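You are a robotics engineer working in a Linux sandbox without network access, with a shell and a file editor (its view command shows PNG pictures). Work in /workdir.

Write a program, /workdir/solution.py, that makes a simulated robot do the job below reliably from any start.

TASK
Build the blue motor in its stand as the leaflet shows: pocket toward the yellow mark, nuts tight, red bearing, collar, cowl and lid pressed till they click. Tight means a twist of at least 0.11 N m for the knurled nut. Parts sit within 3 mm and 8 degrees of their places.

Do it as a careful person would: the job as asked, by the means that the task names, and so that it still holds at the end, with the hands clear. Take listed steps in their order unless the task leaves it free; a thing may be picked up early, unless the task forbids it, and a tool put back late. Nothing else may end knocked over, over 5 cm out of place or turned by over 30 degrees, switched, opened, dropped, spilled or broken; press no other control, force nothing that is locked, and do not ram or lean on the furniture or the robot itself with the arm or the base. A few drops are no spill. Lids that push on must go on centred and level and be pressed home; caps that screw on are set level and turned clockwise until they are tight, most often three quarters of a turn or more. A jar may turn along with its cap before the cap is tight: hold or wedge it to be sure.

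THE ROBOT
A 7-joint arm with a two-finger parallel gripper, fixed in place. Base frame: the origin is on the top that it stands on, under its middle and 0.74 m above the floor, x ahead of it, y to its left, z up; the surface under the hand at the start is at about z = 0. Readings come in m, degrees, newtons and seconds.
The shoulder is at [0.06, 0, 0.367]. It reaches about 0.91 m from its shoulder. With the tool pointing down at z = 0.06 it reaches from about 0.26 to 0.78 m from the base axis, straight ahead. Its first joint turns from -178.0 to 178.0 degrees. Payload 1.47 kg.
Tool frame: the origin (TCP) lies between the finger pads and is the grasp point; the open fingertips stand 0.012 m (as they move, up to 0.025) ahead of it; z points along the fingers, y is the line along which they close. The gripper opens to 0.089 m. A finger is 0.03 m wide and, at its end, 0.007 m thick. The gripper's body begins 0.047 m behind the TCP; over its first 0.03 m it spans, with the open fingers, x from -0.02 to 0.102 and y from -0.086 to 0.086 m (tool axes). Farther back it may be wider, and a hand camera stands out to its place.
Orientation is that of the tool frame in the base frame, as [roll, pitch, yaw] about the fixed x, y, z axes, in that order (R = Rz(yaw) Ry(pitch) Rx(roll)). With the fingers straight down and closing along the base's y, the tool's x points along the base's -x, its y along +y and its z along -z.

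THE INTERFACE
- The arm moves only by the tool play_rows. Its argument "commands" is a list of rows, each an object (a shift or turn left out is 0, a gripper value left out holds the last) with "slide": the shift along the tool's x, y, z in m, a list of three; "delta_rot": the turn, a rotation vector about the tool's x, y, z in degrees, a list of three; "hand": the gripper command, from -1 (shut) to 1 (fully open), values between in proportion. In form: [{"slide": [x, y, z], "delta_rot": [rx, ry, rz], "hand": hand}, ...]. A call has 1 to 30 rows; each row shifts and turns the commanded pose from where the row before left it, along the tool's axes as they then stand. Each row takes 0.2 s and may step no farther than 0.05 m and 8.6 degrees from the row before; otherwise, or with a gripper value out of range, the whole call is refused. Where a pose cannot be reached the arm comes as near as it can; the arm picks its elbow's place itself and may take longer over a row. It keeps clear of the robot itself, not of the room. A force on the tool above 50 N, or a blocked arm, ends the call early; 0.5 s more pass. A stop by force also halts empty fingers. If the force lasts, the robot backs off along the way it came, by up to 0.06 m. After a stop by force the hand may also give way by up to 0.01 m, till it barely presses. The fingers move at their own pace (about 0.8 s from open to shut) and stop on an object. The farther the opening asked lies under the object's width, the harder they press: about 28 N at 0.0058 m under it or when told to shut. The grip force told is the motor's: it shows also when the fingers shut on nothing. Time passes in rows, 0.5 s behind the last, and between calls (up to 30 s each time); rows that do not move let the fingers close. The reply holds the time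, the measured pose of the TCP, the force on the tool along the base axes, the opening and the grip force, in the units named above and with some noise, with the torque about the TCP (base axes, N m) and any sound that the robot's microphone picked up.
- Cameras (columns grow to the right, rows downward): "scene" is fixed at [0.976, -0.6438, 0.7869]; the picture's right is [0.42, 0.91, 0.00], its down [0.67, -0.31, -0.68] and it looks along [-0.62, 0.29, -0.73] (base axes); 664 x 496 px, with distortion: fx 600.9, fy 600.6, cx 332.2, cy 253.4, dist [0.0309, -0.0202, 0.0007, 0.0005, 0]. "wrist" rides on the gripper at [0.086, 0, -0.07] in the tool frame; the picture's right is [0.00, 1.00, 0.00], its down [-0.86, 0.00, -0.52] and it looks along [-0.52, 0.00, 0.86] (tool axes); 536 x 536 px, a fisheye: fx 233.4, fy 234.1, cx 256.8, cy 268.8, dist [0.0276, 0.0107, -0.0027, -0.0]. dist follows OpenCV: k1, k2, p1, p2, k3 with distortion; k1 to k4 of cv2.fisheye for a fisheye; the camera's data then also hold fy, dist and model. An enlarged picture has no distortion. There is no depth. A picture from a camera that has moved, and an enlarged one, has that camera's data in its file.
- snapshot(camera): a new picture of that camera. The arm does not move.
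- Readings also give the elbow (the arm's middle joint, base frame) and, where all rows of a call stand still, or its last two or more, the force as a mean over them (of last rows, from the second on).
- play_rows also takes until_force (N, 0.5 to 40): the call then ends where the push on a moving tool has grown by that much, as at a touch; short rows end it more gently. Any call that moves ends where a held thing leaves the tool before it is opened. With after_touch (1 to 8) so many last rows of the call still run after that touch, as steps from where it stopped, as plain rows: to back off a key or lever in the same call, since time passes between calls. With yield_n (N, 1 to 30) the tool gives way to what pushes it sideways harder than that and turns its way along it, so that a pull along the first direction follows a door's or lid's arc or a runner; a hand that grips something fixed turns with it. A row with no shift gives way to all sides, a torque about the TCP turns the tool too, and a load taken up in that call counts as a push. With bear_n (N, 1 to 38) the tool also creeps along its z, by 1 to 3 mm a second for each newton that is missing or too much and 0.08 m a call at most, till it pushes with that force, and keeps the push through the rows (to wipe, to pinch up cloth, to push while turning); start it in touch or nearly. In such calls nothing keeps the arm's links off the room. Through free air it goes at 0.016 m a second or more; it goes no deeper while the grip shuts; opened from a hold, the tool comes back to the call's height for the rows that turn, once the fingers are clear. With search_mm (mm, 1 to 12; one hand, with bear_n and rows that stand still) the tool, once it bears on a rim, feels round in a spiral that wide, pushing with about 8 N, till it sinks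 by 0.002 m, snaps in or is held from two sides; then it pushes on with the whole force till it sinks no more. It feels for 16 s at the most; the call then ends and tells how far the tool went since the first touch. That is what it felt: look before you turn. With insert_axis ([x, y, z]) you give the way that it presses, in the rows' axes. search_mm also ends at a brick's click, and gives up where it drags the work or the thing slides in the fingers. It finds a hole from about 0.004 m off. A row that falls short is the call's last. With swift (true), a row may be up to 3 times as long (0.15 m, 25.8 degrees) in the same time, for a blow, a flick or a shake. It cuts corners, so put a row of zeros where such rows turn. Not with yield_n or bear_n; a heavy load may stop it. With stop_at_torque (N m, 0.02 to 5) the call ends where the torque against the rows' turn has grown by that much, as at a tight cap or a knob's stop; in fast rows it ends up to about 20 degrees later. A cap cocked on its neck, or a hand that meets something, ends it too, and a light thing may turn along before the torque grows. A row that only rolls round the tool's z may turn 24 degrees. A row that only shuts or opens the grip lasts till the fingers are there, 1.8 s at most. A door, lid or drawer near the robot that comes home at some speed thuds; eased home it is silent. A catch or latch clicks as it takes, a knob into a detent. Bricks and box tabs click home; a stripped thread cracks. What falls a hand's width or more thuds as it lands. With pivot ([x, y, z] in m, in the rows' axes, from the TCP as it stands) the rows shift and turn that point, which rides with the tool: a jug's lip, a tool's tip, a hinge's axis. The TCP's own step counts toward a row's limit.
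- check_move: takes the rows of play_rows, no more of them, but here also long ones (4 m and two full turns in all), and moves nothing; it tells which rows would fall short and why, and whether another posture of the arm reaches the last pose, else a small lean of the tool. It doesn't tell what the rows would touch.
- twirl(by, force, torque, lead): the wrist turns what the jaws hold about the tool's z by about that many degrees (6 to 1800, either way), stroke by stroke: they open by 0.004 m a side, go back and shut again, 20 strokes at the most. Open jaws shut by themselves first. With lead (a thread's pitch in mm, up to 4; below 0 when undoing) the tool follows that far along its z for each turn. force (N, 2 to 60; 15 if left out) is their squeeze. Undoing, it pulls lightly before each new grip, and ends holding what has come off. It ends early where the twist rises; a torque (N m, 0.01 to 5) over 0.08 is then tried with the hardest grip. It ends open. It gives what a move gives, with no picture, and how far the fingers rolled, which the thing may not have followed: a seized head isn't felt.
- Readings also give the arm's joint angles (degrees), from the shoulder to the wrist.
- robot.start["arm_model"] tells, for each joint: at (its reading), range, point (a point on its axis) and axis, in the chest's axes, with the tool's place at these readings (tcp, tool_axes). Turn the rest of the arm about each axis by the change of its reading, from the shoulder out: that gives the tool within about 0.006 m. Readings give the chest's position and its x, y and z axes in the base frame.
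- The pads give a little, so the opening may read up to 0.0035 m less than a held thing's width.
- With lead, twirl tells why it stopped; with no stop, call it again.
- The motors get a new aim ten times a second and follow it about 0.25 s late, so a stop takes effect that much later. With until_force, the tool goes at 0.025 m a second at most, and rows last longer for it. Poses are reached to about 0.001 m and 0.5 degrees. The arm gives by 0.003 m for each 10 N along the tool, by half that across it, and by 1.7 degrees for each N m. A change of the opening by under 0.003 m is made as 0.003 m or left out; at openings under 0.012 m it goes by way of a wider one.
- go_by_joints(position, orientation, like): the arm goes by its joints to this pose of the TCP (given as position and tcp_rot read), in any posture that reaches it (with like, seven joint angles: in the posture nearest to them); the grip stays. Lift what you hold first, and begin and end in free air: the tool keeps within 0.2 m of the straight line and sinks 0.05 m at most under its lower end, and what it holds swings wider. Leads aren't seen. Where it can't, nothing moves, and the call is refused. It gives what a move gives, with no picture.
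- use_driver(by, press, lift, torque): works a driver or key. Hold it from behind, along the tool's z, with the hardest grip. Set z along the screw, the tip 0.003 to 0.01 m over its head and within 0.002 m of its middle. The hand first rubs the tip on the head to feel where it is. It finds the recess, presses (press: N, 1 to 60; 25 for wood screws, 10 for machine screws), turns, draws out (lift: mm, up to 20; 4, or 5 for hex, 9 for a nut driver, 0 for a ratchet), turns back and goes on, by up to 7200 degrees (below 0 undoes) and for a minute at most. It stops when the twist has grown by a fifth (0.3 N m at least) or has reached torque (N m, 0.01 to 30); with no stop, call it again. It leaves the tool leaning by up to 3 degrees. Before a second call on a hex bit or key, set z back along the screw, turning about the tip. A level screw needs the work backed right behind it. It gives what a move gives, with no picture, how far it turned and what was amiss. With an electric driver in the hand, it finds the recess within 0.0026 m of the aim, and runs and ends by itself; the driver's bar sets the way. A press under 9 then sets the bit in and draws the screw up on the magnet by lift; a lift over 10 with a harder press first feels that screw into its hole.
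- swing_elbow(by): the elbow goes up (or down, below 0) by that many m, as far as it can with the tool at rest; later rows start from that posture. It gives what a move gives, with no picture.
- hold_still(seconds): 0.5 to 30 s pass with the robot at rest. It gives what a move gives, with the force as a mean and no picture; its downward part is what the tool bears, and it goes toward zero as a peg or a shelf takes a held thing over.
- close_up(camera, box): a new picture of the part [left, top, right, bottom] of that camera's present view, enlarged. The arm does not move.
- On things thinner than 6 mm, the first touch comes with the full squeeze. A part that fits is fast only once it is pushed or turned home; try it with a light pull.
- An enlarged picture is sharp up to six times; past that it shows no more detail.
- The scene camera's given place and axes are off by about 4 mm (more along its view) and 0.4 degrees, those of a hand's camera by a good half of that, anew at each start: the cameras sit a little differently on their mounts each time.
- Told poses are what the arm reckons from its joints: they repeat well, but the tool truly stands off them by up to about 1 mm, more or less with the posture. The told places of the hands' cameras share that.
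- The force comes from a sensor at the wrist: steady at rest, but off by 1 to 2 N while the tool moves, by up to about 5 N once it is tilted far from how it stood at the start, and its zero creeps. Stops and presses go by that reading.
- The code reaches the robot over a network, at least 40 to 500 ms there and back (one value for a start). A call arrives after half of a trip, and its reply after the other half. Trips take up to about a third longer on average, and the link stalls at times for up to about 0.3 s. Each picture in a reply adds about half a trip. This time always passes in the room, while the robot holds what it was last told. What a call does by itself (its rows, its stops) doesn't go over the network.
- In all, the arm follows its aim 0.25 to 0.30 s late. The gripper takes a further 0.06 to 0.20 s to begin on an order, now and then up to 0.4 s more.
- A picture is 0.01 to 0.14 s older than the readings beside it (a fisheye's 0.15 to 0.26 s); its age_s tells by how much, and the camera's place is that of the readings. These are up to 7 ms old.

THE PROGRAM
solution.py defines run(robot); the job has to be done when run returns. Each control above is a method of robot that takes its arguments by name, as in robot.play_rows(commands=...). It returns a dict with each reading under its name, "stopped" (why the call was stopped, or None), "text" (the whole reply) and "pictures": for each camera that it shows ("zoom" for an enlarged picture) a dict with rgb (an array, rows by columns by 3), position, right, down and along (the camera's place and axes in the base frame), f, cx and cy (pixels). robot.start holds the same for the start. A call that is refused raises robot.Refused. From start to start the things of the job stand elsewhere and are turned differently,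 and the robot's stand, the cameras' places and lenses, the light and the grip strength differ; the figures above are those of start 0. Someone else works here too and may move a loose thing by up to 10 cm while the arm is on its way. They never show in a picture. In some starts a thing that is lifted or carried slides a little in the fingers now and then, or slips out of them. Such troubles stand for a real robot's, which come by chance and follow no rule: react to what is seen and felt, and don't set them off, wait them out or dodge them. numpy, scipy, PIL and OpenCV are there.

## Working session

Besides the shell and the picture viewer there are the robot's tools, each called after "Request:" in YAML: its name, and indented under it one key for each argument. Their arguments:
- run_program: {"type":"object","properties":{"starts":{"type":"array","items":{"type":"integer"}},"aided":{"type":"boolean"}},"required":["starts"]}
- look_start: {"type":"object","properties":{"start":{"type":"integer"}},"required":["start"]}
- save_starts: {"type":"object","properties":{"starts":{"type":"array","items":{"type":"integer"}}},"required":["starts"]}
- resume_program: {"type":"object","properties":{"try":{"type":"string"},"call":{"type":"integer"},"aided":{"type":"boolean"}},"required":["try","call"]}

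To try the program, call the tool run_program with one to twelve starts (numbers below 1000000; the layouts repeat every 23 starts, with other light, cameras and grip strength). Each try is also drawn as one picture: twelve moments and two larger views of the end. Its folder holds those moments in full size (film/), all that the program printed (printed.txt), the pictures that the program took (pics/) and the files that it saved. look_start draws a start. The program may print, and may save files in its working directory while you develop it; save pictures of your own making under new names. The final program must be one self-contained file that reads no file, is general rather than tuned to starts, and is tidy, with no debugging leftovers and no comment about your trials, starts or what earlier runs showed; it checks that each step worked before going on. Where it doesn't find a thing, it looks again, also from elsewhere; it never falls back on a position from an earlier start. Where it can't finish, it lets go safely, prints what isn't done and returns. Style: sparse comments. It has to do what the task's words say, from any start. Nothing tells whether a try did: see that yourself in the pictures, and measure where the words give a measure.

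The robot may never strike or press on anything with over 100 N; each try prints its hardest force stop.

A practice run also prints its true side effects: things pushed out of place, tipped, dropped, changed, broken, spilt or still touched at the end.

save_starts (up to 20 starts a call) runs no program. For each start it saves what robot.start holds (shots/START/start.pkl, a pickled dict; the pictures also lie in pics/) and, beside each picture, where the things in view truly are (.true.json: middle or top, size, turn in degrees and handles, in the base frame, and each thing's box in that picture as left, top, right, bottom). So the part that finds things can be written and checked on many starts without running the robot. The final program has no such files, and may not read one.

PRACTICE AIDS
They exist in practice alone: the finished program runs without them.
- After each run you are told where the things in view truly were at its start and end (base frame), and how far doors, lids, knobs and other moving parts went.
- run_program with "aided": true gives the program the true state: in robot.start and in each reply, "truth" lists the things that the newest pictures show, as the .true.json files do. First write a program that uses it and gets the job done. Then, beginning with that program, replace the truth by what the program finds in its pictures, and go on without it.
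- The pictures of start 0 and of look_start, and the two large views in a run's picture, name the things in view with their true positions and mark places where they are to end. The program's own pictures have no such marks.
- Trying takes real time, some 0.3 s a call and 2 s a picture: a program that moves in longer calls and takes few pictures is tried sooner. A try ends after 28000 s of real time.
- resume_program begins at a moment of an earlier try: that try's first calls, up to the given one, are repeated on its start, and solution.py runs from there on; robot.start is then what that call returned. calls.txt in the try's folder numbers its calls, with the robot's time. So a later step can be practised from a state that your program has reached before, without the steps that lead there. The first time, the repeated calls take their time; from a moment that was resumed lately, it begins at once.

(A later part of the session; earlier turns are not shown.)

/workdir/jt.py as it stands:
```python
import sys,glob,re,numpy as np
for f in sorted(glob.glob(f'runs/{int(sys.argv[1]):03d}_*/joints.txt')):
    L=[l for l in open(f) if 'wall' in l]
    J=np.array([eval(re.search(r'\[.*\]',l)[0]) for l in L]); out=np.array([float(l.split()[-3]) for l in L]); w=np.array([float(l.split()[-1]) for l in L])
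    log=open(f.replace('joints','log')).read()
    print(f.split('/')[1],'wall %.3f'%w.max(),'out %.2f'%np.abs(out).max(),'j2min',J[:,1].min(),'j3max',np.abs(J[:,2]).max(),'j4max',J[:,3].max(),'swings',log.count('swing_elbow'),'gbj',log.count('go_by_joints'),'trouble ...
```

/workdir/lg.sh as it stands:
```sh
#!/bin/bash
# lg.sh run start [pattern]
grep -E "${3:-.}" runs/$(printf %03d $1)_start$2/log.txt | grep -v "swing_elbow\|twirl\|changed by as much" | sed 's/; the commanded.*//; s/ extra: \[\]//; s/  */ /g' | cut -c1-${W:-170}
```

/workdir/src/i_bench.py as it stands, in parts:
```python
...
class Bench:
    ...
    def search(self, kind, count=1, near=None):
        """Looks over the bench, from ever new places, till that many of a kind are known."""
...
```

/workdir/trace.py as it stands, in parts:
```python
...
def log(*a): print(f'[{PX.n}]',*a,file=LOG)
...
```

Request:
run_program:
  starts: [506,509,511,519,521,502,507,508,510,512,513,514]
  aided: true

```text
start 506: the program ran to its end; ended at 1952 s after 888 calls; force stops 0; side effects: none; picture: runs/051_start506/film.png
truly, at the start (base frame, m): drive end shield middle [0.232, -0.139, 0.04], turned 130.0 degrees; blue motor stator middle [0.117, -0.186, 0.025], turned -27.0 degrees; cage rotor middle [0.388, -0.349, 0.064], turned -56.0 degrees; bearing spacer middle [0.622, -0.367, 0.004], turned -162.0 degrees; green sealed bearing middle [0.708, -0.28, 0.004], turned 99.0 degrees; fan end shield middle [0.7, -0.354, 0.009], turned -89.0 degrees; cooling fan middle [0.468, -0.056, 0.006], turned -32.0 degrees; little yellow capacitor middle [0.503, -0.25, 0.022], turned 134.0 degrees; red sealed bearing middle [0.46, -0.371, 0.004], turned -106.0 degrees; knurled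 nut middle [0.487, -0.313, 0.007], turned -172.0 degrees; knurled nut middle [0.277, -0.411, 0.007], turned 16.0 degrees; knurled nut middle [0.532, -0.424, 0.007], turned -74.0 degrees; knurled nut middle [0.141, -0.415, 0.007], turned -118.0 degrees; fan collar middle [0.323, -0.165, 0.004], turned 43.0 degrees; blue fan cowl middle [0.571, -0.299, 0.018], turned -66.0 degrees; pocket lid middle [0.285, -0.31, 0.009], turned 15.0 degrees
truly, at the end (base frame, m): drive end shield middle [0.4, -0.225, 0.08], turned 90.0 degrees; blue motor stator middle [0.4, -0.241, 0.074], turned -1.0 degrees; fan end shield middle [0.401, -0.224, 0.105], turned -91.0 degrees; cooling fan middle [0.4, -0.225, 0.121], turned -24.0 degrees; knurled nut middle [0.427, -0.199, 0.114], turned 170.0 degrees; knurled nut middle [0.374, -0.251, 0.114], turned 68.0 degrees; knurled nut middle [0.374, -0.198, 0.114], turned -70.0 degrees; knurled nut middle [0.427, -0.252, 0.114], turned -69.0 degrees; blue fan cowl middle [0.401, -0.224, 0.125], turned -36.0 degrees; pocket lid middle [0.4, -0.274, 0.092], turned -21.0 degrees; rotor rest middle [0.56, -0.165, 0.024], turned 0.0 degrees; leaflet middle [0.363, 0.099, 0.133], turned -3.0 degrees
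built 16 calls 888 real 1455 cpu 70

start 509: the program ran to its end; ended at 1914 s after 847 calls; force stops 0; side effects: none; picture: runs/051_start509/film.png
truly, at the start (base frame, m): drive end shield middle [-0.007, -0.348, 0.04], turned -79.0 degrees; blue motor stator middle [0.091, -0.186, 0.025], turned 123.0 degrees; cage rotor middle [0.373, -0.363, 0.064], turned -163.0 degrees; bearing spacer middle [0.209, -0.302, 0.004], turned 49.0 degrees; green sealed bearing middle [0.228, -0.341, 0.004], turned 50.0 degrees; fan end shield middle [0.209, -0.636, 0.009], turned -132.0 degrees; cooling fan middle [0.238, -0.543, 0.006], turned 37.0 degrees; little yellow capacitor middle [0.168, -0.233, 0.022], turned 5.0 degrees; red sealed bearing middle [0.135, -0.556, 0.004], turned 114.0 degrees; knurled nut middle [0.019, -0.527, 0.007], turned -86.0 degrees; knurled nut middle [0.103, -0.514, 0.007], turned -41.0 degrees; knurled nut middle [0.452, -0.7, 0.007], turned 25.0 degrees; knurled nut middle [0.104, -0.596, 0.007], turned -151.0 degrees; fan collar middle [0.268, -0.323, 0.004], turned 144.0 degrees; blue fan cowl middle [0.408, -0.595, 0.018], turned 55.0 degrees; pocket lid middle [0.244, -0.255, 0.009], turned 65.0 degrees
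truly, at the end (base frame, m): drive end shield middle [0.16, -0.407, 0.08], turned -45.0 degrees; blue motor stator middle [0.148, -0.419, 0.074], turned -45.0 degrees; fan end shield middle [0.16, -0.407, 0.105], turned -135.0 degrees; cooling fan middle [0.16, -0.407, 0.121], turned 64.0 degrees; knurled nut middle [0.122, -0.407, 0.114], turned -53.0 degrees; knurled nut middle [0.197, -0.407, 0.114], turned -43.0 degrees; knurled nut middle [0.16, -0.444, 0.114], turned 12.0 degrees; knurled nut middle [0.16, -0.369, 0.114], turned -143.0 degrees; blue fan cowl middle [0.16, -0.407, 0.125], turned 69.0 degrees; pocket lid middle [0.126, -0.442, 0.092], turned -16.0 degrees; rotor rest middle [0.315, -0.477, 0.024], turned -45.0 degrees; leaflet middle [0.392, -0.139, 0.133], turned -45.0 degrees
built 16 calls 847 real 1408 cpu 63

start 511: the program ran to its end; ended at 1924 s after 850 calls; force stops 0; side effects: none; picture: runs/051_start511/film.png
truly, at the start (base frame, m): drive end shield middle [0.369, -0.338, 0.04], turned -38.0 degrees; blue motor stator middle [0.234, -0.317, 0.025], turned 85.0 degrees; cage rotor middle [0.339, -0.152, 0.064], turned -6.0 degrees; bearing spacer middle [0.597, -0.277, 0.004], turned -138.0 degrees; green sealed bearing middle [0.769, -0.179, 0.004], turned 89.0 degrees; fan end shield middle [0.722, -0.373, 0.009], turned 177.0 degrees; cooling fan middle [0.661, -0.269, 0.006], turned -165.0 degrees; little yellow capacitor middle [0.327, -0.255, 0.022], turned 59.0 degrees; red sealed bearing middle [0.56, -0.075, 0.004], turned 79.0 degrees; knurled nut middle [0.076, -0.316, 0.007], turned 156.0 degrees; knurled nut middle [0.228, -0.163, 0.007], turned 155.0 degrees; knurled nut middle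 [0.514, -0.349, 0.007], turned -121.0 degrees; knurled nut middle [0.243, -0.427, 0.007], turned -40.0 degrees; fan collar middle [0.372, -0.222, 0.004], turned -26.0 degrees; blue fan cowl middle [0.839, -0.244, 0.018], turned 27.0 degrees; pocket lid middle [0.529, -0.128, 0.009], turned 115.0 degrees
truly, at the end (base frame, m): drive end shield middle [0.451, -0.226, 0.08], turned 0.0 degrees; blue motor stator middle [0.451, -0.242, 0.074], turned -1.0 degrees; fan end shield middle [0.451, -0.225, 0.105], turned 180.0 degrees; cooling fan middle [0.451, -0.225, 0.121], turned -150.0 degrees; knurled nut middle [0.477, -0.252, 0.114], turned -140.0 degrees; knurled nut middle [0.424, -0.252, 0.114], turned -175.0 degrees; knurled nut middle [0.477, -0.199, 0.114], turned -131.0 degrees; knurled nut middle [0.424, -0.199, 0.114], turned -4.0 degrees; blue fan cowl middle [0.451, -0.225, 0.125], turned 45.0 degrees; pocket lid middle [0.45, -0.275, 0.092], turned 1.0 degrees; rotor rest middle [0.61, -0.165, 0.024], turned 0.0 degrees; leaflet middle [0.544, 0.077, 0.133], turned 1.0 degrees
built 16 calls 850 real 1477 cpu 83

start 519: the program ran to its end; ended at 2049 s after 888 calls; force stops 0; side effects: none; picture: runs/051_start519/film.png
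truly, at the start (base frame, m): drive end shield middle [0.158, -0.322, 0.04], turned -92.0 degrees; blue motor stator middle [0.171, -0.185, 0.025], turned 12.0 degrees; cage rotor middle [0.717, -0.206, 0.064], turned -93.0 degrees; bearing spacer middle [0.281, -0.142, 0.004], turned -53.0 degrees; green sealed bearing middle [0.531, -0.305, 0.004], turned 123.0 degrees; fan end shield middle [0.452, -0.027, 0.009], turned 0.0 degrees; cooling fan middle [0.341, -0.189, 0.006], turned 143.0 degrees; little yellow capacitor middle [0.3, -0.294, 0.022], turned -87.0 degrees; red sealed bearing middle [0.219, -0.038, 0.004], turned -41.0 degrees; knurled nut middle [0.358, -0.123, 0.007], turned 128.0 degrees; knurled nut middle [0.329, -0.068, 0.007], turned 167.0 degrees; knurled nut middle [0.526, -0.216, 0.007], turned 145.0 degrees; knurled nut middle [0.739, -0.357, 0.007], turned -109.0 degrees; fan collar middle [0.49, -0.254, 0.004], turned 120.0 degrees; blue fan cowl middle [0.747, -0.29, 0.018], turned -164.0 degrees; pocket lid middle [0.314, -0.024, 0.009], turned 6.0 degrees
truly, at the end (base frame, m): drive end shield middle [0.451, -0.175, 0.08], turned -90.0 degrees; blue motor stator middle [0.451, -0.191, 0.074], turned -1.0 degrees; fan end shield middle [0.451, -0.174, 0.105], turned 0.0 degrees; cooling fan middle [0.451, -0.175, 0.121], turned -174.0 degrees; knurled nut middle [0.477, -0.148, 0.114], turned 65.0 degrees; knurled nut middle [0.424, -0.149, 0.114], turned -169.0 degrees; knurled nut middle [0.424, -0.202, 0.114], turned 147.0 degrees; knurled nut middle [0.477, -0.201, 0.114], turned -109.0 degrees; blue fan cowl middle [0.451, -0.174, 0.125], turned -141.0 degrees; pocket lid middle [0.45, -0.224, 0.092], turned -79.0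 degrees; rotor rest middle [0.61, -0.115, 0.024], turned 0.0 degrees; leaflet middle [0.53, 0.136, 0.133], turned 0.0 degrees
built 16 calls 888 real 1590 cpu 82

start 521: the program ran to its end; ended at 1928 s after 811 calls; force stops 0; side effects: none; picture: runs/051_start521/film.png
truly, at the start (base frame, m): drive end shield middle [0.172, -0.39, 0.04], turned -82.0 degrees; blue motor stator middle [0.273, -0.306, 0.025], turned -93.0 degrees; cage rotor middle [0.49, -0.154, 0.064], turned -152.0 degrees; bearing spacer middle [0.52, -0.302, 0.004], turned 56.0 degrees; green sealed bearing middle [0.442, -0.342, 0.004], turned -39.0 degrees; fan end shield middle [0.726, -0.219, 0.009], turned -171.0 degrees; cooling fan middle [0.359, -0.205, 0.006], turned 179.0 degrees; little yellow capacitor middle [0.299, -0.143, 0.022], turned 123.0 degrees; red sealed bearing middle [0.545, -0.352, 0.004], turned -46.0 degrees; knurled nut middle [0.08, -0.328, 0.007], turned 51.0 degrees; knurled nut middle [0.492, -0.427, 0.007], turned -87.0 degrees; knurled nut middle [0.617, -0.269, 0.007], turned -141.0 degrees; knurled nut middle [0.199, -0.215, 0.007], turned 40.0 degrees; fan collar middle [0.714, -0.322, 0.004], turned -100.0 degrees; blue fan cowl middle [0.803, -0.318, 0.018], turned 137.0 degrees; pocket lid middle [0.532, -0.053, 0.009], turned -145.0 degrees
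truly, at the end (base frame, m): drive end shield middle [0.451, -0.226, 0.08], turned -90.0 degrees; blue motor stator middle [0.451, -0.242, 0.074], turned 0.0 degrees; fan end shield middle [0.451, -0.225, 0.105], turned 179.0 degrees; cooling fan middle [0.451, -0.225, 0.121], turned -149.0 degrees; knurled nut middle [0.477, -0.252, 0.114], turned 114.0 degrees; knurled nut middle [0.424, -0.252, 0.114], turned -60.0 degrees; knurled nut middle [0.477, -0.199, 0.114], turned -165.0 degrees; knurled nut middle [0.424, -0.199, 0.114], turned 40.0 degrees; blue fan cowl middle [0.451, -0.225, 0.125], turned 160.0 degrees; pocket lid middle [0.451, -0.275, 0.092], turned 131.0 degrees; rotor rest middle [0.61, -0.165, 0.024], turned 0.0 degrees; leaflet middle [0.476, 0.106, 0.133], turned -6.0 degrees
built 16 calls 811 real 1392 cpu 55

start 502: the program ran to its end; ended at 2134 s after 879 calls; force stops 0; side effects: none; picture: runs/051_start502/film.png
truly, at the start (base frame, m): drive end shield middle [0.484, 0.125, 0.04], turned 118.0 degrees; blue motor stator middle [0.369, 0.22, 0.025], turned -130.0 degrees; cage rotor middle [0.643, 0.571, 0.064], turned 169.0 degrees; bearing spacer middle [0.409, 0.349, 0.004], turned -150.0 degrees; green sealed bearing middle [0.62, 0.404, 0.004], turned -30.0 degrees; fan end shield middle [0.609, 0.239, 0.009], turned -117.0 degrees; cooling fan middle [0.464, 0.518, 0.006], turned -23.0 degrees; little yellow capacitor middle [0.395, 0.452, 0.022], turned 100.0 degrees; red sealed bearing middle [0.377, 0.401, 0.004], turned -106.0 degrees; knurled nut middle [0.44, 0.253, 0.007], turned 146.0 degrees; knurled nut middle [0.731, 0.277, 0.007], turned -77.0 degrees; knurled nut middle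 [0.385, 0.298, 0.007], turned 36.0 degrees; knurled nut middle [0.685, 0.26, 0.007], turned 69.0 degrees; fan collar middle [0.672, 0.392, 0.004], turned 60.0 degrees; blue fan cowl middle [0.712, 0.522, 0.018], turned -19.0 degrees; pocket lid middle [0.368, 0.083, 0.009], turned -45.0 degrees
truly, at the end (base frame, m): drive end shield middle [0.513, 0.336, 0.08], turned 135.0 degrees; blue motor stator middle [0.525, 0.324, 0.074], turned 45.0 degrees; fan end shield middle [0.513, 0.337, 0.105], turned -44.0 degrees; cooling fan middle [0.513, 0.336, 0.121], turned -31.0 degrees; knurled nut middle [0.513, 0.373, 0.114], turned 149.0 degrees; knurled nut middle [0.551, 0.336, 0.114], turned -81.0 degrees; knurled nut middle [0.514, 0.298, 0.114], turned 19.0 degrees; knurled nut middle [0.476, 0.336, 0.114], turned 59.0 degrees; blue fan cowl middle [0.513, 0.337, 0.125], turned -13.0 degrees; pocket lid middle [0.548, 0.301, 0.092], turned -105.0 degrees; rotor rest middle [0.583, 0.491, 0.024], turned 45.0 degrees; leaflet middle [0.222, 0.484, 0.133], turned 46.0 degrees
built 16 calls 879 real 1537 cpu 78

start 507: the program ran to its end; ended at 1910 s after 787 calls; force stops 0; side effects: none; picture: runs/051_start507/film.png
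truly, at the start (base frame, m): drive end shield middle [0.248, 0.329, 0.04], turned -115.0 degrees; blue motor stator middle [0.382, -0.002, 0.025], turned -70.0 degrees; cage rotor middle [0.535, 0.299, 0.064], turned -135.0 degrees; bearing spacer middle [0.415, 0.51, 0.004], turned 18.0 degrees; green sealed bearing middle [0.586, 0.249, 0.004], turned 111.0 degrees; fan end shield middle [0.674, 0.287, 0.009], turned 154.0 degrees; cooling fan middle [0.639, 0.411, 0.006], turned 28.0 degrees; little yellow capacitor middle [0.299, 0.231, 0.022], turned -153.0 degrees; red sealed bearing middle [0.474, 0.079, 0.004], turned 107.0 degrees; knurled nut middle [0.399, 0.182, 0.007], turned -144.0 degrees; knurled nut middle [0.419, 0.132, 0.007], turned 115.0 degrees; knurled nut middle [0.553, 0.148, 0.007], turned 109.0 degrees; knurled nut middle [0.596, 0.374, 0.007], turned -155.0 degrees; fan collar middle [0.489, 0.197, 0.004], turned 4.0 degrees; blue fan cowl middle [0.749, 0.368, 0.018], turned 97.0 degrees; pocket lid middle [0.421, 0.394, 0.009], turned 56.0 degrees
truly, at the end (base frame, m): drive end shield middle [0.442, 0.266, 0.08], turned -135.0 degrees; blue motor stator middle [0.454, 0.254, 0.074], turned 45.0 degrees; fan end shield middle [0.442, 0.266, 0.105], turned 134.0 degrees; cooling fan middle [0.442, 0.266, 0.121], turned 37.0 degrees; knurled nut middle [0.442, 0.303, 0.114], turned -154.0 degrees; knurled nut middle [0.442, 0.228, 0.114], turned 133.0 degrees; knurled nut middle [0.405, 0.266, 0.114], turned 112.0 degrees; knurled nut middle [0.479, 0.266, 0.114], turned -175.0 degrees; blue fan cowl middle [0.442, 0.266, 0.125], turned 115.0 degrees; pocket lid middle [0.477, 0.231, 0.092], turned -36.0 degrees; rotor rest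 middle [0.513, 0.421, 0.024], turned 45.0 degrees; leaflet middle [0.191, 0.492, 0.133], turned 45.0 degrees
built 16 calls 787 real 1467 cpu 82

start 508: the program ran to its end; ended at 2201 s after 915 calls; force stops 0; side effects: none; picture: runs/051_start508/film.png
truly, at the start (base frame, m): drive end shield middle [0.271, -0.004, 0.04], turned -160.0 degrees; blue motor stator middle [0.427, 0.263, 0.025], turned -92.0 degrees; cage rotor middle [0.541, -0.052, 0.064], turned 136.0 degrees; bearing spacer middle [0.552, 0.05, 0.004], turned -159.0 degrees; green sealed bearing middle [0.795, 0.095, 0.004], turned 133.0 degrees; fan end shield middle [0.875, 0.134, 0.009], turned -105.0 degrees; cooling fan middle [0.809, -0.026, 0.006], turned 105.0 degrees; little yellow capacitor middle [0.429, 0.144, 0.022], turned 42.0 degrees; red sealed bearing middle [0.624, 0.238, 0.004], turned 63.0 degrees; knurled nut middle [0.272, 0.204, 0.007], turned -53.0 degrees; knurled nut middle [0.35, -0.049, 0.007], turned 79.0 degrees; knurled nut middle [0.712, -0.06, 0.007], turned -102.0 degrees; knurled nut middle [0.461, 0.024, 0.007], turned 55.0 degrees; fan collar middle [0.789, 0.051, 0.004], turned 69.0 degrees; blue fan cowl middle [0.655, 0.021, 0.018], turned 153.0 degrees; pocket lid middle [0.292, 0.137, 0.009], turned -21.0 degrees
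truly, at the end (base frame, m): drive end shield middle [0.551, 0.125, 0.08], turned -90.0 degrees; blue motor stator middle [0.551, 0.109, 0.074], turned 0.0 degrees; fan end shield middle [0.551, 0.125, 0.105], turned -90.0 degrees; cooling fan middle [0.55, 0.125, 0.121], turned 110.0 degrees; knurled nut middle [0.577, 0.099, 0.114], turned -125.0 degrees; knurled nut middle [0.524, 0.152, 0.114], turned 54.0 degrees; knurled nut middle [0.524, 0.099, 0.114], turned -116.0 degrees; knurled nut middle [0.577, 0.152, 0.114], turned 11.0 degrees; blue fan cowl middle [0.551, 0.125, 0.125], turned 151.0 degrees; pocket lid middle [0.551, 0.076, 0.092], turned -141.0 degrees; rotor rest middle [0.71, 0.185, 0.024], turned 0.0 degrees; leaflet middle [0.546, 0.433, 0.133], turned -7.0 degrees
built 16 calls 915 real 1569 cpu 105

start 510: the program ran to its end; ended at 2055 s after 816 calls; force stops 0; side effects: none; picture: runs/051_start510/film.png
truly, at the start (base frame, m): drive end shield middle [0.422, 0.187, 0.04], turned 160.0 degrees; blue motor stator middle [0.183, 0.248, 0.025], turned 51.0 degrees; cage rotor middle [0.734, 0.526, 0.064], turned -83.0 degrees; bearing spacer middle [0.54, 0.534, 0.004], turned 85.0 degrees; green sealed bearing middle [0.269, 0.254, 0.004], turned -140.0 degrees; fan end shield middle [0.644, 0.469, 0.009], turned 179.0 degrees; cooling fan middle [0.314, 0.498, 0.006], turned 146.0 degrees; little yellow capacitor middle [0.278, 0.385, 0.022], turned 82.0 degrees; red sealed bearing middle [0.547, 0.248, 0.004], turned 107.0 degrees; knurled nut middle [0.205, 0.452, 0.007], turned 121.0 degrees; knurled nut middle [0.383, 0.081, 0.007], turned -142.0 degrees; knurled nut middle [0.497, 0.228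, 0.007], turned 65.0 degrees; knurled nut middle [0.307, 0.224, 0.007], turned -168.0 degrees; fan collar middle [0.599, 0.577, 0.004], turned -119.0 degrees; blue fan cowl middle [0.471, 0.389, 0.018], turned 69.0 degrees; pocket lid middle [0.472, 0.281, 0.009], turned -168.0 degrees
truly, at the end (base frame, m): drive end shield middle [0.371, 0.336, 0.08], turned -135.0 degrees; blue motor stator middle [0.383, 0.325, 0.074], turned 45.0 degrees; fan end shield middle [0.371, 0.337, 0.105], turned -135.0 degrees; cooling fan middle [0.371, 0.336, 0.121], turned 128.0 degrees; knurled nut middle [0.334, 0.337, 0.114], turned 61.0 degrees; knurled nut middle [0.409, 0.336, 0.114], turned -138.0 degrees; knurled nut middle [0.371, 0.299, 0.114], turned 65.0 degrees; knurled nut middle [0.372, 0.374, 0.114], turned 159.0 degrees; blue fan cowl middle [0.371, 0.337, 0.125], turned 71.0 degrees; pocket lid middle [0.406, 0.302, 0.092], turned 133.0 degrees; rotor rest middle [0.442, 0.491, 0.024], turned 45.0 degrees; leaflet middle [0.13, 0.572, 0.133], turned 49.0 degrees
built 16 calls 816 real 1415 cpu 54

start 512: the program ran to its end; ended at 2175 s after 1016 calls; force stops 0; side effects: none; picture: runs/051_start512/film.png
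truly, at the start (base frame, m): drive end shield middle [0.3, 0.063, 0.04], turned -145.0 degrees; blue motor stator middle [0.178, 0.053, 0.025], turned 42.0 degrees; cage rotor middle [0.197, 0.151, 0.064], turned -139.0 degrees; bearing spacer middle [0.286, 0.228, 0.004], turned -64.0 degrees; green sealed bearing middle [0.456, 0.128, 0.004], turned 6.0 degrees; fan end shield middle [0.595, 0.362, 0.009], turned -134.0 degrees; cooling fan middle [0.698, 0.424, 0.006], turned 107.0 degrees; little yellow capacitor middle [0.531, 0.423, 0.022], turned 87.0 degrees; red sealed bearing middle [0.257, 0.002, 0.004], turned 58.0 degrees; knurled nut middle [0.23, 0.094, 0.007], turned 23.0 degrees; knurled nut middle [0.283, -0.056, 0.007], turned 95.0 degrees; knurled nut middle [0.369, 0.032, 0.007], turned -48.0 degrees; knurled nut middle [0.301, 0.296, 0.007], turned -27.0 degrees; fan collar middle [0.507, 0.175, 0.004], turned 164.0 degrees; blue fan cowl middle [0.588, 0.51, 0.018], turned -49.0 degrees; pocket lid middle [0.382, -0.045, 0.009], turned -62.0 degrees
truly, at the end (base frame, m): drive end shield middle [0.372, 0.195, 0.08], turned -135.0 degrees; blue motor stator middle [0.383, 0.183, 0.074], turned 45.0 degrees; fan end shield middle [0.372, 0.195, 0.105], turned -135.0 degrees; cooling fan middle [0.371, 0.195, 0.121], turned 117.0 degrees; knurled nut middle [0.334, 0.195, 0.114], turned 7.0 degrees; knurled nut middle [0.409, 0.194, 0.114], turned 126.0 degrees; knurled nut middle [0.372, 0.157, 0.114], turned -38.0 degrees; knurled nut middle [0.372, 0.232, 0.114], turned -81.0 degrees; blue fan cowl middle [0.372, 0.195, 0.125], turned -53.0 degrees; pocket lid middle [0.406, 0.16, 0.092], turned -99.0 degrees; rotor rest middle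 [0.442, 0.35, 0.024], turned 45.0 degrees; leaflet middle [0.212, 0.46, 0.133], turned 40.0 degrees
built 16 calls 1016 real 1583 cpu 79

start 513: the program ran to its end; ended at 1976 s after 869 calls; force stops 1, the hardest at 61 N; side effects: none; picture: runs/051_start513/film.png
truly, at the start (base frame, m): drive end shield middle [0.366, -0.022, 0.04], turned 180.0 degrees; blue motor stator middle [0.24, -0.113, 0.025], turned 3.0 degrees; cage rotor middle [0.512, -0.1, 0.07], turned -5.0 degrees; bearing spacer middle [0.67, -0.194, 0.004], turned -133.0 degrees; green sealed bearing middle [0.852, -0.127, 0.004], turned -45.0 degrees; fan end shield middle [0.778, -0.055, 0.009], turned 66.0 degrees; cooling fan middle [0.467, 0.028, 0.006], turned -178.0 degrees; little yellow capacitor middle [0.51, -0.249, 0.022], turned 120.0 degrees; red sealed bearing middle [0.356, -0.163, 0.004], turned -142.0 degrees; knurled nut middle [0.279, -0.009, 0.007], turned -28.0 degrees; knurled nut middle [0.561, -0.259, 0.007], turned -129.0 degrees; knurled nut middle [0.388, -0.315, 0.007], turned -15.0 degrees; knurled nut middle [0.432, -0.199, 0.007], turned -94.0 degrees; fan collar middle [0.718, -0.32, 0.004], turned -22.0 degrees; blue fan cowl middle [0.637, -0.266, 0.018], turned -157.0 degrees; pocket lid middle [0.371, -0.233, 0.009], turned -76.0 degrees
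truly, at the end (base frame, m): drive end shield middle [0.451, -0.125, 0.08], turned -180.0 degrees; blue motor stator middle [0.451, -0.142, 0.074], turned 0.0 degrees; cage rotor middle [0.772, -0.009, 0.016], turned -157.0 degrees; bearing spacer middle [0.786, -0.043, 0.016], turned 23.0 degrees; green sealed bearing middle [0.789, -0.051, 0.015], turned -162.0 degrees; fan end shield middle [0.451, -0.125, 0.105], turned 89.0 degrees; cooling fan middle [0.451, -0.125, 0.119], turned 179.0 degrees; knurled nut middle [0.477, -0.152, 0.114], turned -50.0 degrees; knurled nut middle [0.424, -0.152, 0.114], turned -120.0 degrees; knurled nut middle [0.424, -0.099, 0.114], turned -5.0 degrees; knurled nut middle [0.477, -0.099, 0.114], turned -98.0 degrees; blue fan cowl middle [0.451, -0.125, 0.125], turned -132.0 degrees; pocket lid middle [0.451, -0.175, 0.093], turned -128.0 degrees; rotor rest middle [0.61, -0.065, 0.024], turned 0.0 degrees; leaflet middle [0.39, 0.213, 0.133], turned 0.0 degrees
built 16 calls 869 real 1412 cpu 104

start 514: the program ran to its end; ended at 1635 s after 757 calls; force stops 0; side effects: none; picture: runs/051_start514/film.png
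truly, at the start (base frame, m): drive end shield middle [0.396, 0.126, 0.04], turned 43.0 degrees; blue motor stator middle [0.198, 0.176, 0.025], turned 68.0 degrees; cage rotor middle [0.401, 0.499, 0.064], turned 63.0 degrees; bearing spacer middle [0.67, 0.298, 0.004], turned -70.0 degrees; green sealed bearing middle [0.599, 0.426, 0.004], turned -166.0 degrees; fan end shield middle [0.474, 0.197, 0.009], turned -23.0 degrees; cooling fan middle [0.542, 0.376, 0.006], turned -177.0 degrees; little yellow capacitor middle [0.208, 0.304, 0.022], turned 92.0 degrees; red sealed bearing middle [0.278, 0.043, 0.004], turned -148.0 degrees; knurled nut middle [0.354, 0.228, 0.007], turned 41.0 degrees; knurled nut middle [0.609, 0.236, 0.007], turned -26.0 degrees; knurled nut middle [0.516, 0.125, 0.007], turned -120.0 degrees; knurled nut middle [0.279, 0.426, 0.007], turned -46.0 degrees; fan collar middle [0.355, 0.388, 0.004], turned -142.0 degrees; blue fan cowl middle [0.741, 0.41, 0.018], turned 131.0 degrees; pocket lid middle [0.283, 0.303, 0.009], turned 71.0 degrees
truly, at the end (base frame, m): drive end shield middle [0.442, 0.337, 0.08], turned 45.0 degrees; blue motor stator middle [0.454, 0.325, 0.074], turned 45.0 degrees; cage rotor middle [0.442, 0.337, 0.074], turned 52.0 degrees; fan end shield middle [0.442, 0.337, 0.107], turned -46.0 degrees; cooling fan middle [0.542, 0.376, 0.006], turned -177.0 degrees; little yellow capacitor middle [0.208, 0.304, 0.022], turned 92.0 degrees; knurled nut middle [0.442, 0.374, 0.114], turned 13.0 degrees; knurled nut middle [0.609, 0.236, 0.007], turned -26.0 degrees; knurled nut middle [0.516, 0.125, 0.007], turned -120.0 degrees; knurled nut middle [0.378, 0.442, 0.007], turned -48.0 degrees; fan collar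 middle [0.355, 0.388, 0.004], turned -142.0 degrees; blue fan cowl middle [0.741, 0.41, 0.018], turned 131.0 degrees; pocket lid middle [0.283, 0.303, 0.009], turned 71.0 degrees; leaflet middle [0.204, 0.572, 0.133], turned 51.0 degrees; rotor rest middle [0.513, 0.491, 0.024], turned 45.0 degrees
Stopped: the knurled nut does not go into its place. Not done: knurled nut, fan, collar, cowl, capacitor, lid
built 7 calls 757 real 1386 cpu 49
```

```bash
cd /workdir; python3 jt.py 51; W=230 ./lg.sh 51 513 | sed -n '/DONE stator/,/DONE fan end/p' | cut -c1-230
```

```text
051_start502 wall 0.207 out 0.21 j2min -28 j3max 135 j4max 166 swings 6 gbj 2 trouble 2 | 291 r 0.72 az 50 z 0.03 roll -42 tilt 45 [76, 69, -30, 79, -46, 16, 10
051_start506 wall 0.404 out 0.10 j2min -46 j3max 67 j4max 179 swings 6 gbj 1 trouble 1 | 180 r 0.18 az -70 z 0.19 roll 0 tilt -8 [-85, -46, 20, 175, 16, 58, -1
051_start507 wall 0.169 out 0.16 j2min -35 j3max 67 j4max 162 swings 2 gbj 1 trouble 0 | 31 r 0.33 az 22 z 0.33 roll -0 tilt 0 [-1, -30, 20, 143, 11, 66, -10] 
051_start508 wall 0.029 out 0.11 j2min -36 j3max 50 j4max 175 swings 6 gbj 1 trouble 0 | 474 r 0.54 az 16 z 0.14 roll 163 tilt 0 [57, 38, -44, 110, 36, 47, 174
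051_start509 wall 0.325 out 0.19 j2min -40 j3max 86 j4max 177 swings 16 gbj 2 trouble 0 | 82 r 0.28 az -78 z 0.19 roll -60 tilt 0 [-113, -28, 39, 163, 26, 42, 4
051_start510 wall 0.090 out 0.11 j2min -31 j3max 51 j4max 168 swings 3 gbj 1 trouble 0 | 590 r 0.48 az 44 z 0.14 roll 160 tilt -0 [94, 31, -51, 124, 37, 42, 17
051_start511 wall 0.316 out 0.11 j2min -38 j3max 64 j4max 176 swings 6 gbj 1 trouble 1 | 31 r 0.33 az -60 z 0.33 roll -0 tilt -0 [-72, -28, 10, 143, 6, 65, -5]
051_start512 wall 0.195 out 0.14 j2min -48 j3max 73 j4max 180 swings 8 gbj 1 trouble 0 | 701 r 0.23 az -14 z 0.19 roll -0 tilt 0 [-10, -38, -5, 174, -5, 44, 4]
051_start513 wall 0.221 out 0.24 j2min -42 j3max 120 j4max 179 swings 7 gbj 1 trouble 1 | 131 r 0.33 az -11 z 0.33 roll 0 tilt 0 [-43, -32, 28, 142, 16, 67, -14
051_start514 wall 0.118 out 0.07 j2min -43 j3max 30 j4max 179 swings 2 gbj 1 trouble 6 | 99 r 0.22 az 11 z 0.19 roll 0 tilt 0 [11, -41, 0, 176, 0, 45, 0] out 0
051_start519 wall 0.277 out 0.11 j2min -42 j3max 70 j4max 177 swings 4 gbj 1 trouble 0 | 226 r 0.20 az -57 z 0.19 roll 0 tilt -8 [-49, -39, -11, 172, -8, 54, 6
051_start521 wall 0.318 out 0.11 j2min -32 j3max 62 j4max 170 swings 11 gbj 1 trouble 0 | 31 r 0.33 az -60 z 0.33 roll -0 tilt 0 [-72, -28, 11, 143, 6, 65, -5] 
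[254] DONE stator t 387 shaft 
[259] measure rotor [61.5 25.3 6. ] 0.96 TRUE [61.6 24.3 70. ] z[0.006, 0.134] tilt0 yaw-5.0 extra: [('rotor', 0.31, [-6.0, 114.0])]
[268] lift rotor [61.3 25.4 6. ] cost 0.0 tilt 0 roll 0 w 7.5 [ -0. -0. 112.7] 
[270] in hand rotor d [ 0. -0. -0.] q 0.58 [61.2 25. 6. ] w 7.5 TRUE [61.6 24.3 70. ] z[0.006, 0.134] tilt0 yaw-5.0
[270] via [61.3 25. ] [120. -30.] [ 0.2 -0.4]
[274] in hand rotor d [ 0.1 0.1 -0. ] q 0.63 [ 0.3 -1. 133.4] w 7.5 TRUE [ 0.5 -1.6 198. ] z[0.134, 0.262] tilt0 yaw8.0
[277] bear 8 yield_n foot [ 1.5 -0.6 10. ] w 7.5 [-0.3, 0.59, 1.9]
[282] locate rotor [ 0. -0.5 10. ] yaw 0.1 q 0.86 TRUE [-0.5 -0.5 74. ] z[0.01, 0.138] tilt0 yaw8.0
[282] DONE rotor t 439 shaft [-0. -0.5 0. ]
[287] measure spacer [219.2 -68.8 0. ] 0.78 TRUE [219.3 -70.1 4. ] z[0.0, 0.007] tilt0 yaw-133.0
[298] lift spacer [219.6 -69.1 0. ] cost 0.0 tilt 0 roll 0 w 14.7 [ 0.1 0. 27. ] 
[300] in hand space d [-0.3 0.2 0. ] q 0.72 [219.6 -68.9 0. ] w 14.7 TRUE [219.3 -70.1 4. ] z[0.0, 0.007] tilt0 yaw-133.0
[300] via [219.5 -69. ] [120. -0.] [-0.1 -0.5]
[304] in hand space d [-1.1 0.1 -0. ] q 0.76 [ 0.2 -0.9 154.1] w 14.7 TRUE [ -0.5 -1.5 158. ] z[0.154, 0.161] tilt0 yaw-116.0
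[312] bear 5 yield_n foot [ 0.8 -0.8 91.6] w 14.7 [-0.07, 0.27, 0.75]
[317] locate spacer [ 0.1 0. 90. ] yaw 0.1 q 1.00 TRUE [-0.5 -0.5 94. ] z[0.09, 0.097] tilt0 yaw-118.0
[317] DONE spacer t 491 shaft [-0.1 -0.4 0. ]
[322] measure green bearing [401.7 -2.2 0. ] 0.94 TRUE [401.5 -3.5 4. ] z[0.0, 0.007] tilt0 yaw-45.0
[333] lift green bearing [401.4 -2.5 0. ] cost 5.8 tilt 30 roll 0 w 21.5 [-14. 0. 26.5] 
[334] via [400.3 -2.1] [253.9 0.2] [253.9 0.2]
[338] set_down [254.7 -0.1 0. ]
[343] measure green bearing [254.5 -0.2 0. ] 1.00 TRUE [254.5 -1.1 4. ] z[0.0, 0.007] tilt0 yaw-46.0
[354] lift green bearing [254.5 -0.3 0. ] cost 0.0 tilt 0 roll 0 w 21.5 [-0.1 -0. 28. ] 
[356] in hand green d [-0.1 -0.1 -0. ] q 0.78 [254.5 -0.4 0. ] w 21.5 TRUE [254.5 -1.1 4. ] z[0.0, 0.007] tilt0 yaw-46.0
[356] via [254.5 -0.2] [120. -30.] [ 0. -0.4]
[360] in hand green d [-0.8 0.2 -0. ] q 0.82 [ -0.6 0.6 152.9] w 21.5 TRUE [ -0.5 -0.5 157. ] z[0.153, 0.161] tilt1 yaw-35.0
[367] locate green bearing [ 0.1 0.2 97. ] yaw 0.1 q 0.54 TRUE [-79.5 -0.4 155. ] z[0.141, 0.168] tilt46 yaw-42.0
[367] DONE green bearing t 570 shaft [-0.1 -0.4 0. ]
[372] measure fan end shield [328.2 70.2 0. ] 0.96 TRUE [327.7 68.7 9. ] z[0.0, 0.017] tilt0 yaw66.0
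[375] * play_rows {} stops so far: 1, the hardest at 61 N | stopped in row 4: the force on the tool passed its limit at 61 N (the readings are from after the stop)
[375] TROUBLE Blocked('the arm was stopped: stopped in row 4: the force on the tool passed its limit at 61 N (the readings are from after the stop)
[375] after None
[380] measure fan end shield [328.5 70. 0. ] 0.98 TRUE [327.7 68.7 9. ] z[0.0, 0.017] tilt0 yaw66.0
[383] * play_rows {} stops so far: 1, the hardest at 61 N | stopped in row 4: the held thing left the tool
[387] lift FAIL fan end shield [328.5 70. 0. ] cost 4.6 tilt 10 roll -20 w 76.7 None 2TRUE [225.8 125.9 10. ] z[-0.001, 0.02] tilt2 yaw88.0
[392] measure MISS fan end shield [328.5 70. 0. ] 0.00 TRUE [225.8 125.9 10. ] z[-0.001, 0.02] tilt2 yaw88.0
[399] sweep [328.5 70. 0. ]
[404] measure fan end shield [226.2 127.4 0. ] 0.58 TRUE [225.8 125.9 10. ] z[-0.001, 0.02] tilt2 yaw88.0 extra: [('lid', 0.36, [281.0, 96.0])]
[416] lift fan end shield [226.3 127.3 0. ] cost 0.0 tilt 0 roll -2 w 64.0 [-0.5 -0. 24.2] 
[418] in hand fan e d [-1. 0.1 -0. ] q 0.45 [226.3 126.8 -0. ] w 64.0 TRUE [225.8 125.9 10. ] z[-0.001, 0.02] tilt2 yaw88.0
[418] via [226.7 126.7] [240. -60.] [ 0.6 -0.4]
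[423] in hand fan e d [-1.7 -0.1 -0. ] q 0.52 [ 0.6 -0.7 153.4] w 64.0 TRUE [ 0.5 -0.6 163. ] z[0.153, 0.174] tilt2 yaw90.0
[425] bear 8 yield_n foot [ 0.2 0.1 95.6] w 64.0 [-0.85, 0.46, 3.38]
[430] locate fan end shield [ 0.8 0.1 96. ] yaw 0.2 q 0.92 TRUE [ 0.5 -0.6 105. ] z[0.096, 0.113] tilt0 yaw90.0
[433] locate pocket [ 1.2 -48.2 49. ] yaw 0.2 q 1.00 
[433] DONE fan end shield t 666 shaft [ 0.8 0.1 96. ]
```

```bash
cd /workdir && W=200 ./lg.sh 51 514 | sed -n '/DONE stator/,$p' | grep -v "via\|screw" | head -56
```

```text
[218] DONE stator t 312 shaft 
[223] measure rotor [ 86.2 144.4 0. ] 1.00 TRUE [ 87.3 143.9 64. ] z[0.0, 0.128] tilt0 yaw63.0 extra: [('rotor', 0.34, [50.0, -38.0])]
[232] lift rotor [ 86.1 144.4 0. ] cost 0.0 tilt 0 roll 0 w 7.6 [ -0.5 0. 112.8] 
[234] in hand rotor d [ 0.2 0.7 -0. ] q 0.64 [ 86. 144.9 0. ] w 7.6 TRUE [ 87.3 143.9 64. ] z[0.0, 0.128] tilt0 yaw62.0
[238] in hand rotor d [ 0.5 0.6 -0. ] q 0.67 [ -0.8 0.3 133.3] w 7.6 TRUE [ -0.5 -0.3 197. ] z[0.133, 0.261] tilt0 yaw52.0
[243] bear 8 yield_n foot [ 0.8 -0.5 10.6] w 7.6 [-1.18, -0.37, 1.9]
[248] locate rotor [-0.6 -0.2 10. ] yaw 0.0 q 0.87 TRUE [ 0.2 0.4 74. ] z[0.01, 0.138] tilt0 yaw52.0
[248] DONE rotor t 365 shaft [-0.5 -0.2 0. ]
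[253] measure spacer [ 134.7 -187.5 0. ] 0.92 TRUE [ 135.1 -188.5 4. ] z[0.0, 0.007] tilt0 yaw-70.0
[265] lift spacer [ 134. -187.6 0. ] cost 0.0 tilt 0 roll 0 w 14.8 [-0.7 0. 26.4] 
[267] in hand space d [0.2 0.1 0. ] q 0.71 [ 134.1 -187.3 0. ] w 14.8 TRUE [ 135.1 -188.5 4. ] z[0.0, 0.007] tilt0 yaw-70.0
[271] in hand space d [ 0.4 -0. -0. ] q 0.80 [ -0.8 -0.4 153. ] w 14.8 TRUE [ 0.2 -1. 156. ] z[0.152, 0.159] tilt0 yaw-51.0
[274] bear 5 yield_n foot [ 0.6 -0.2 90.9] w 14.8 [-0.56, 0.23, 0.72]
[279] locate spacer [-0.3 -0.2 90. ] yaw 0.0 q 1.00 TRUE [ 0.9 -0.3 94. ] z[0.09, 0.097] tilt0 yaw-53.0
[279] DONE spacer t 413 shaft [-0.5 -0. 0. ]
[284] measure green bearing [175.2 -47.5 0. ] 0.90 TRUE [175.5 -47.8 4. ] z[0.0, 0.007] tilt0 yaw-166.0
[296] lift green bearing [175.2 -47.5 0. ] cost 0.0 tilt 0 roll 0 w 22.0 [ 0.1 0. 27.1] 
[298] in hand green d [ 0.1 0.3 -0. ] q 0.79 [175.3 -47.2 0. ] w 22.0 TRUE [175.5 -47.8 4. ] z[0.0, 0.007] tilt0 yaw-166.0
[302] in hand green d [-0.1 0.4 -0. ] q 0.76 [ -0.8 -0.1 153.4] w 22.0 TRUE [ -0.5 -0.3 156. ] z[0.153, 0.16] tilt0 yaw-160.0
[308] bear 5 yield_n foot [ 0.5 -0. 97.4] w 22.0 [-0.45, 0.03, 1.1]
[313] locate green bearing [-0.1 0.1 97. ] yaw 0.0 q 0.83 TRUE [ 0.9 -0.3 101. ] z[0.097, 0.104] tilt0 yaw-159.0
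[313] DONE green bearing t 463 shaft [-0.5 -0. 0. ]
[318] measure fan end shield [ -75.3 -120.6 0. ] 0.98 TRUE [ -74.9 -121.1 9. ] z[0.0, 0.017] tilt0 yaw-23.0
[330] lift fan end shield [ -75.3 -120.7 0. ] cost 0.7 tilt 0 roll 41 w 64.1 [-0.1 -0. 22.4] 
[332] in hand fan e d [-0.9 0.1 0. ] q 0.89 [ -75.4 -120.7 0. ] w 64.1 TRUE [ -74.9 -121.1 9. ] z[0.0, 0.017] tilt0 yaw-23.0
[336] in hand fan e d [0. 0.3 0. ] q 0.99 [ -0.9 -0.6 152.3] w 64.1 TRUE [ -0.5 -0.3 161. ] z[0.152, 0.169] tilt0 yaw-45.0
[341] bear 8 yield_n foot [-0.1 -0.3 96. ] w 64.1 [-1.49, -0.6, 3.66]
[346] locate fan end shield [-0.2 -0.2 96. ] yaw -0.1 q 0.91 TRUE [ 0.9 -0.3 105. ] z[0.096, 0.113] tilt0 yaw-45.0
[349] locate pocket [ 0. -48.8 49. ] yaw -0.1 q 1.00 
[349] DONE fan end shield t 519 shaft [-0.3 -0.2 0. ]
[354] measure knurled nut [-138.8 -14.5 0. ] 1.00 TRUE [-137.7 -14.3 7. ] z[0.0, 0.014] tilt0 yaw41.0
[365] lift knurled nut [-138.8 -14.5 0. ] cost 0.3 tilt 0 roll -20 w 16.0 [-0.7 0. 31.9] 
[367] in hand knurl d [-0.3 0.2 0. ] q 0.94 [-138.6 -14.2 0. ] w 16.0 TRUE [-137.7 -14.3 7. ] z[0.0, 0.014] tilt0 yaw41.0
[371] in hand knurl d [-1.1 0.2 -0. ] q 1.00 [ 26.8 25.7 153. ] w 16.0 TRUE [ 27.1 25.9 161. ] z[0.154, 0.168] tilt0 yaw69.0
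[377] bear 4 yield_n foot [ 26. 26.6 110.9] w 16.0 [-1.04, -0.87, 1.98]
[403] bear 4 yield_n tips [ 26.1 26.1 119.6] w 0.0 [-1.19, -0.85, 2.42]
[404] NOT THERE knurled nut t 762 shaft [-0.3 -0.2 0. ]
[409] measure knurled nut [-51.6 179.6 0. ] 0.99 TRUE [-50.6 178.7 7. ] z[0.0, 0.014] tilt0 yaw-46.0
[421] lift knurled nut [-51.5 179.5 0. ] cost 0.0 tilt 0 roll 0 w 16.0 [ 0.2 0. 31.7] 
[423] in hand knurl d [0.2 0.5 0. ] q 1.00 [-51.6 179.9 0. ] w 16.0 TRUE [-49.8 179.4 7. ] z[0.0, 0.014] tilt0 yaw-46.0
[427] in hand knurl d [0.6 0.4 0. ] q 0.93 [ 26.2 25.9 153.2] w 16.0 TRUE [ 27.1 25.9 114. ] z[0.107, 0.121] tilt0 yaw14.0
[434] bear 4 yield_n foot [ 26.6 26.1 121. ] w 16.0 [-1.69, -1.37, 3.48]
[435] bear 8 search_mm foot [ 26.6 24.3 120. ] w 16.0 [-0.47, -0.85, 7.43]
[436] bear 4 yield_n foot [ 25.4 23.3 120. ] w 16.0 [-0.11, 2.4, 4.0]
[442] bear 4 yield_n foot [ 26.8 26.5 120. ] w 16.0 [-0.72, -0.86, 3.24]
[443] bear 8 search_mm foot [ 27.7 28.3 118.8] w 16.0 [-0.02, -0.97, 7.61]
[444] bear 4 yield_n foot [ 27. 29.5 118.9] w 16.0 [0.84, -1.41, 4.1]
[448] bear 4 yield_n foot [ 26.9 26.3 118.9] w 16.0 [-1.05, -0.93, 3.23]
[449] bear 8 search_mm foot [ 24.9 23.1 118.5] w 16.0 [-0.21, -0.85, 7.5]
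[450] bear 4 yield_n foot [ 23.3 23.7 118.4] w 16.0 [1.74, 0.57, 4.79]
[451] TROUBLE Blocked('the knurled nut does not go into its place') knurled nut [ 21.7 25.8 124.9]
[456] set_down [ 30.4 120.4 0. ]
[456] after TRUE [ 27.1 25.9 114. ] z[0.107, 0.121] tilt0 yaw14.0
[461] measure knurled nut [ 30.2 120.8 0. ] 1.00 TRUE [ 31.4 120.6 7. ] z[0.0, 0.014] tilt0 yaw-53.0
[472] lift knurled nut [ 30.2 120.7 0. ] cost 0.0 tilt 0 roll 0 w 16.0 [-0.3 -0. 30.6] 
[474] in hand knurl d [ 0.1 0.1 -0. ] q 1.00 [ 30.2 120.5 0. ] w 16.0 TRUE [ 31.4 120.6 7. ] z[0.0, 0.014] tilt0 yaw-53.0
```

```bash
cd /workdir && cat > t42.py <<'E'
import glob,re,numpy as np
R=[]
for f in sorted(glob.glob('runs/0[45][1478]_start*/log.txt')):
    L=open(f).read().split('\n'); h=[]; o={}
    for i,l in enumerate(L):
        m=re.search(r'bear 4 yield_n tips \[([^\]]*)\]',l)
        if m and 'knurled nut t' in L[i+1]: h.append(float(m[1].split()[2]))
        m=re.search(r'bear (\d+) yield_n foot \[([^\]]*)\] w (6[34])',l)
        if m: o['sh']=float(m[2].split()[2])
    if h: R.append((np.mean(h),f.split('/')[1],h,o))
R.sort()
for r in R[:5]+R[-6:]: print(r[1:])
print(len(R),np.percentile(sum((r[2] for r in R),[]),[0,5,50,95,100]))
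E
python3 t42.py; for s in 513 502 509; do awk '{o=$(NF-2); if (o>0.13||o<-0.13) print prev "\n" $0 "\n"; prev=$0}' runs/051_start$s/joints.txt | head -9; done; grep "screw\|twirl" runs/051_start514/log.txt | head -12 | cut -c1-250
```

```text
('051_start514', [119.6], {'sh': 96.0})
('047_start300', [120.3, 120.3, 120.4, 120.1], {'sh': 96.3})
('044_start204', [120.6, 120.5, 120.8, 120.6], {'sh': 96.3})
('047_start308', [120.7, 120.7, 120.8, 120.8], {'sh': 95.8})
('047_start307', [120.9, 120.9, 120.7, 120.6], {'sh': 96.0})
('048_start406', [121.3, 121.2, 121.1], {'sh': 96.3})
('051_start506', [121.2, 121.4, 121.3, 121.2], {'sh': 96.0})
('051_start519', [121.4, 121.6, 121.6, 121.6], {'sh': 96.2})
('048_start410', [121.7, 121.7, 121.2, 121.7], {'sh': 96.1})
('044_start202', [121.4, 121.6, 121.8, 121.6], {'sh': 95.8})
('051_start507', [121.8, 121.5, 121.8, 121.9], {'sh': 95.8})
42 [119.6 120.6 121.  121.6 121.9]

0 r 0.40 az -3 z 0.31 roll -177 tilt -0 [86, 61, -111, 128, 55, 87, 134] out 0.24 wall 0.000

0 r 0.40 az -3 z 0.31 roll -177 tilt -0 [86, 61, -111, 128, 55, 87, 134] out 0.24 wall 0.000
1 r 0.40 az -3 z 0.40 roll -177 tilt 0 [84, 56, -120, 116, 47, 97, 136] out 0.23 wall 0.000

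99 r 0.65 az 45 z 0.11 roll 20 tilt 45 [8, 53, 38, 116, 2, -19, -44] out -0.13 wall -0.049
100 r 0.47 az 52 z 0.07 roll 21 tilt 45 [-3, 54, 42, 149, -5, -44, -52] out -0.19 wall -0.087

100 r 0.47 az 52 z 0.07 roll 21 tilt 45 [-3, 54, 42, 149, -5, -44, -52] out -0.19 wall -0.087
101 r 0.42 az 54 z 0.06 roll 21 tilt 45 [-4, 57, 38, 156, -9, -51, -54] out -0.21 wall -0.098

101 r 0.42 az 54 z 0.06 roll 21 tilt 45 [-4, 57, 38, 156, -9, -51, -54] out -0.21 wall -0.098
102 r 0.42 az 54 z 0.05 roll 20 tilt 45 [-2, 59, 37, 154, -10, -52, -55] out -0.21 wall -0.097

518 r 0.38 az -75 z 0.19 roll -150 tilt 0 [-5, -9, -70, 146, -13, 38, 160] out -0.04 wall 0.161
519 r 0.38 az -75 z 0.19 roll 10 tilt 0 [12, -40, -86, 142, -52, 55, 28] out -0.19 wall 0.033

519 r 0.38 az -75 z 0.19 roll 10 tilt 0 [12, -40, -86, 142, -52, 55, 28] out -0.19 wall 0.033
520 r 0.38 az -75 z 0.19 roll 10 tilt 0 [12, -40, -86, 142, -52, 55, 28] out -0.19 wall 0.033

520 r 0.38 az -75 z 0.19 roll 10 tilt 0 [12, -40, -86, 142, -52, 55, 28] out -0.19 wall 0.033
521 r 0.38 az -75 z 0.19 roll 11 tilt 0 [12, -40, -86, 142, -52, 55, 28] out -0.19 wall 0.033

[381]    * twirl {'by': 1800, 'lead': 0.8, 'torque': 0.15, 'force': 15} mean force: [-0.31, -0.06, -0.34] | fingers rolled: 1090.0 | strokes: 7
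[381]   screw [ 26.4  26.  114.8] 1090.0 None
[384]    * twirl {'by': 1800, 'lead': 0.8, 'torque': 0.15, 'force': 15} mean force: [0.0, 0.17, -0.35] | fingers rolled: 1080.0 | strokes: 7
[384]   screw [ 25.3  26.1 116.6] 1080.0 None
[387]    * twirl {'by': 1800, 'lead': 0.8, 'torque': 0.15, 'force': 15} mean force: [-0.3, 0.11, -0.31] | fingers rolled: 57.0 | strokes: 2 | stopped: the twist at the wrist rose to the torque asked for
[387]   screw [ 26.7  25.7 114.8] 57.0 the twist at the wrist rose to the torque asked for
[393]    * twirl {'by': 1800, 'lead': 0.8, 'torque': 0.15, 'force': 15} mean force: [-0.28, 0.07, -0.28] | fingers rolled: 1.0 | strokes: 2 | stopped: the twist at the wrist rose to the torque asked for
[393]   screw [ 26.3  25.9 115.7] 1.0 the twist at the wrist rose to the torque asked for
```

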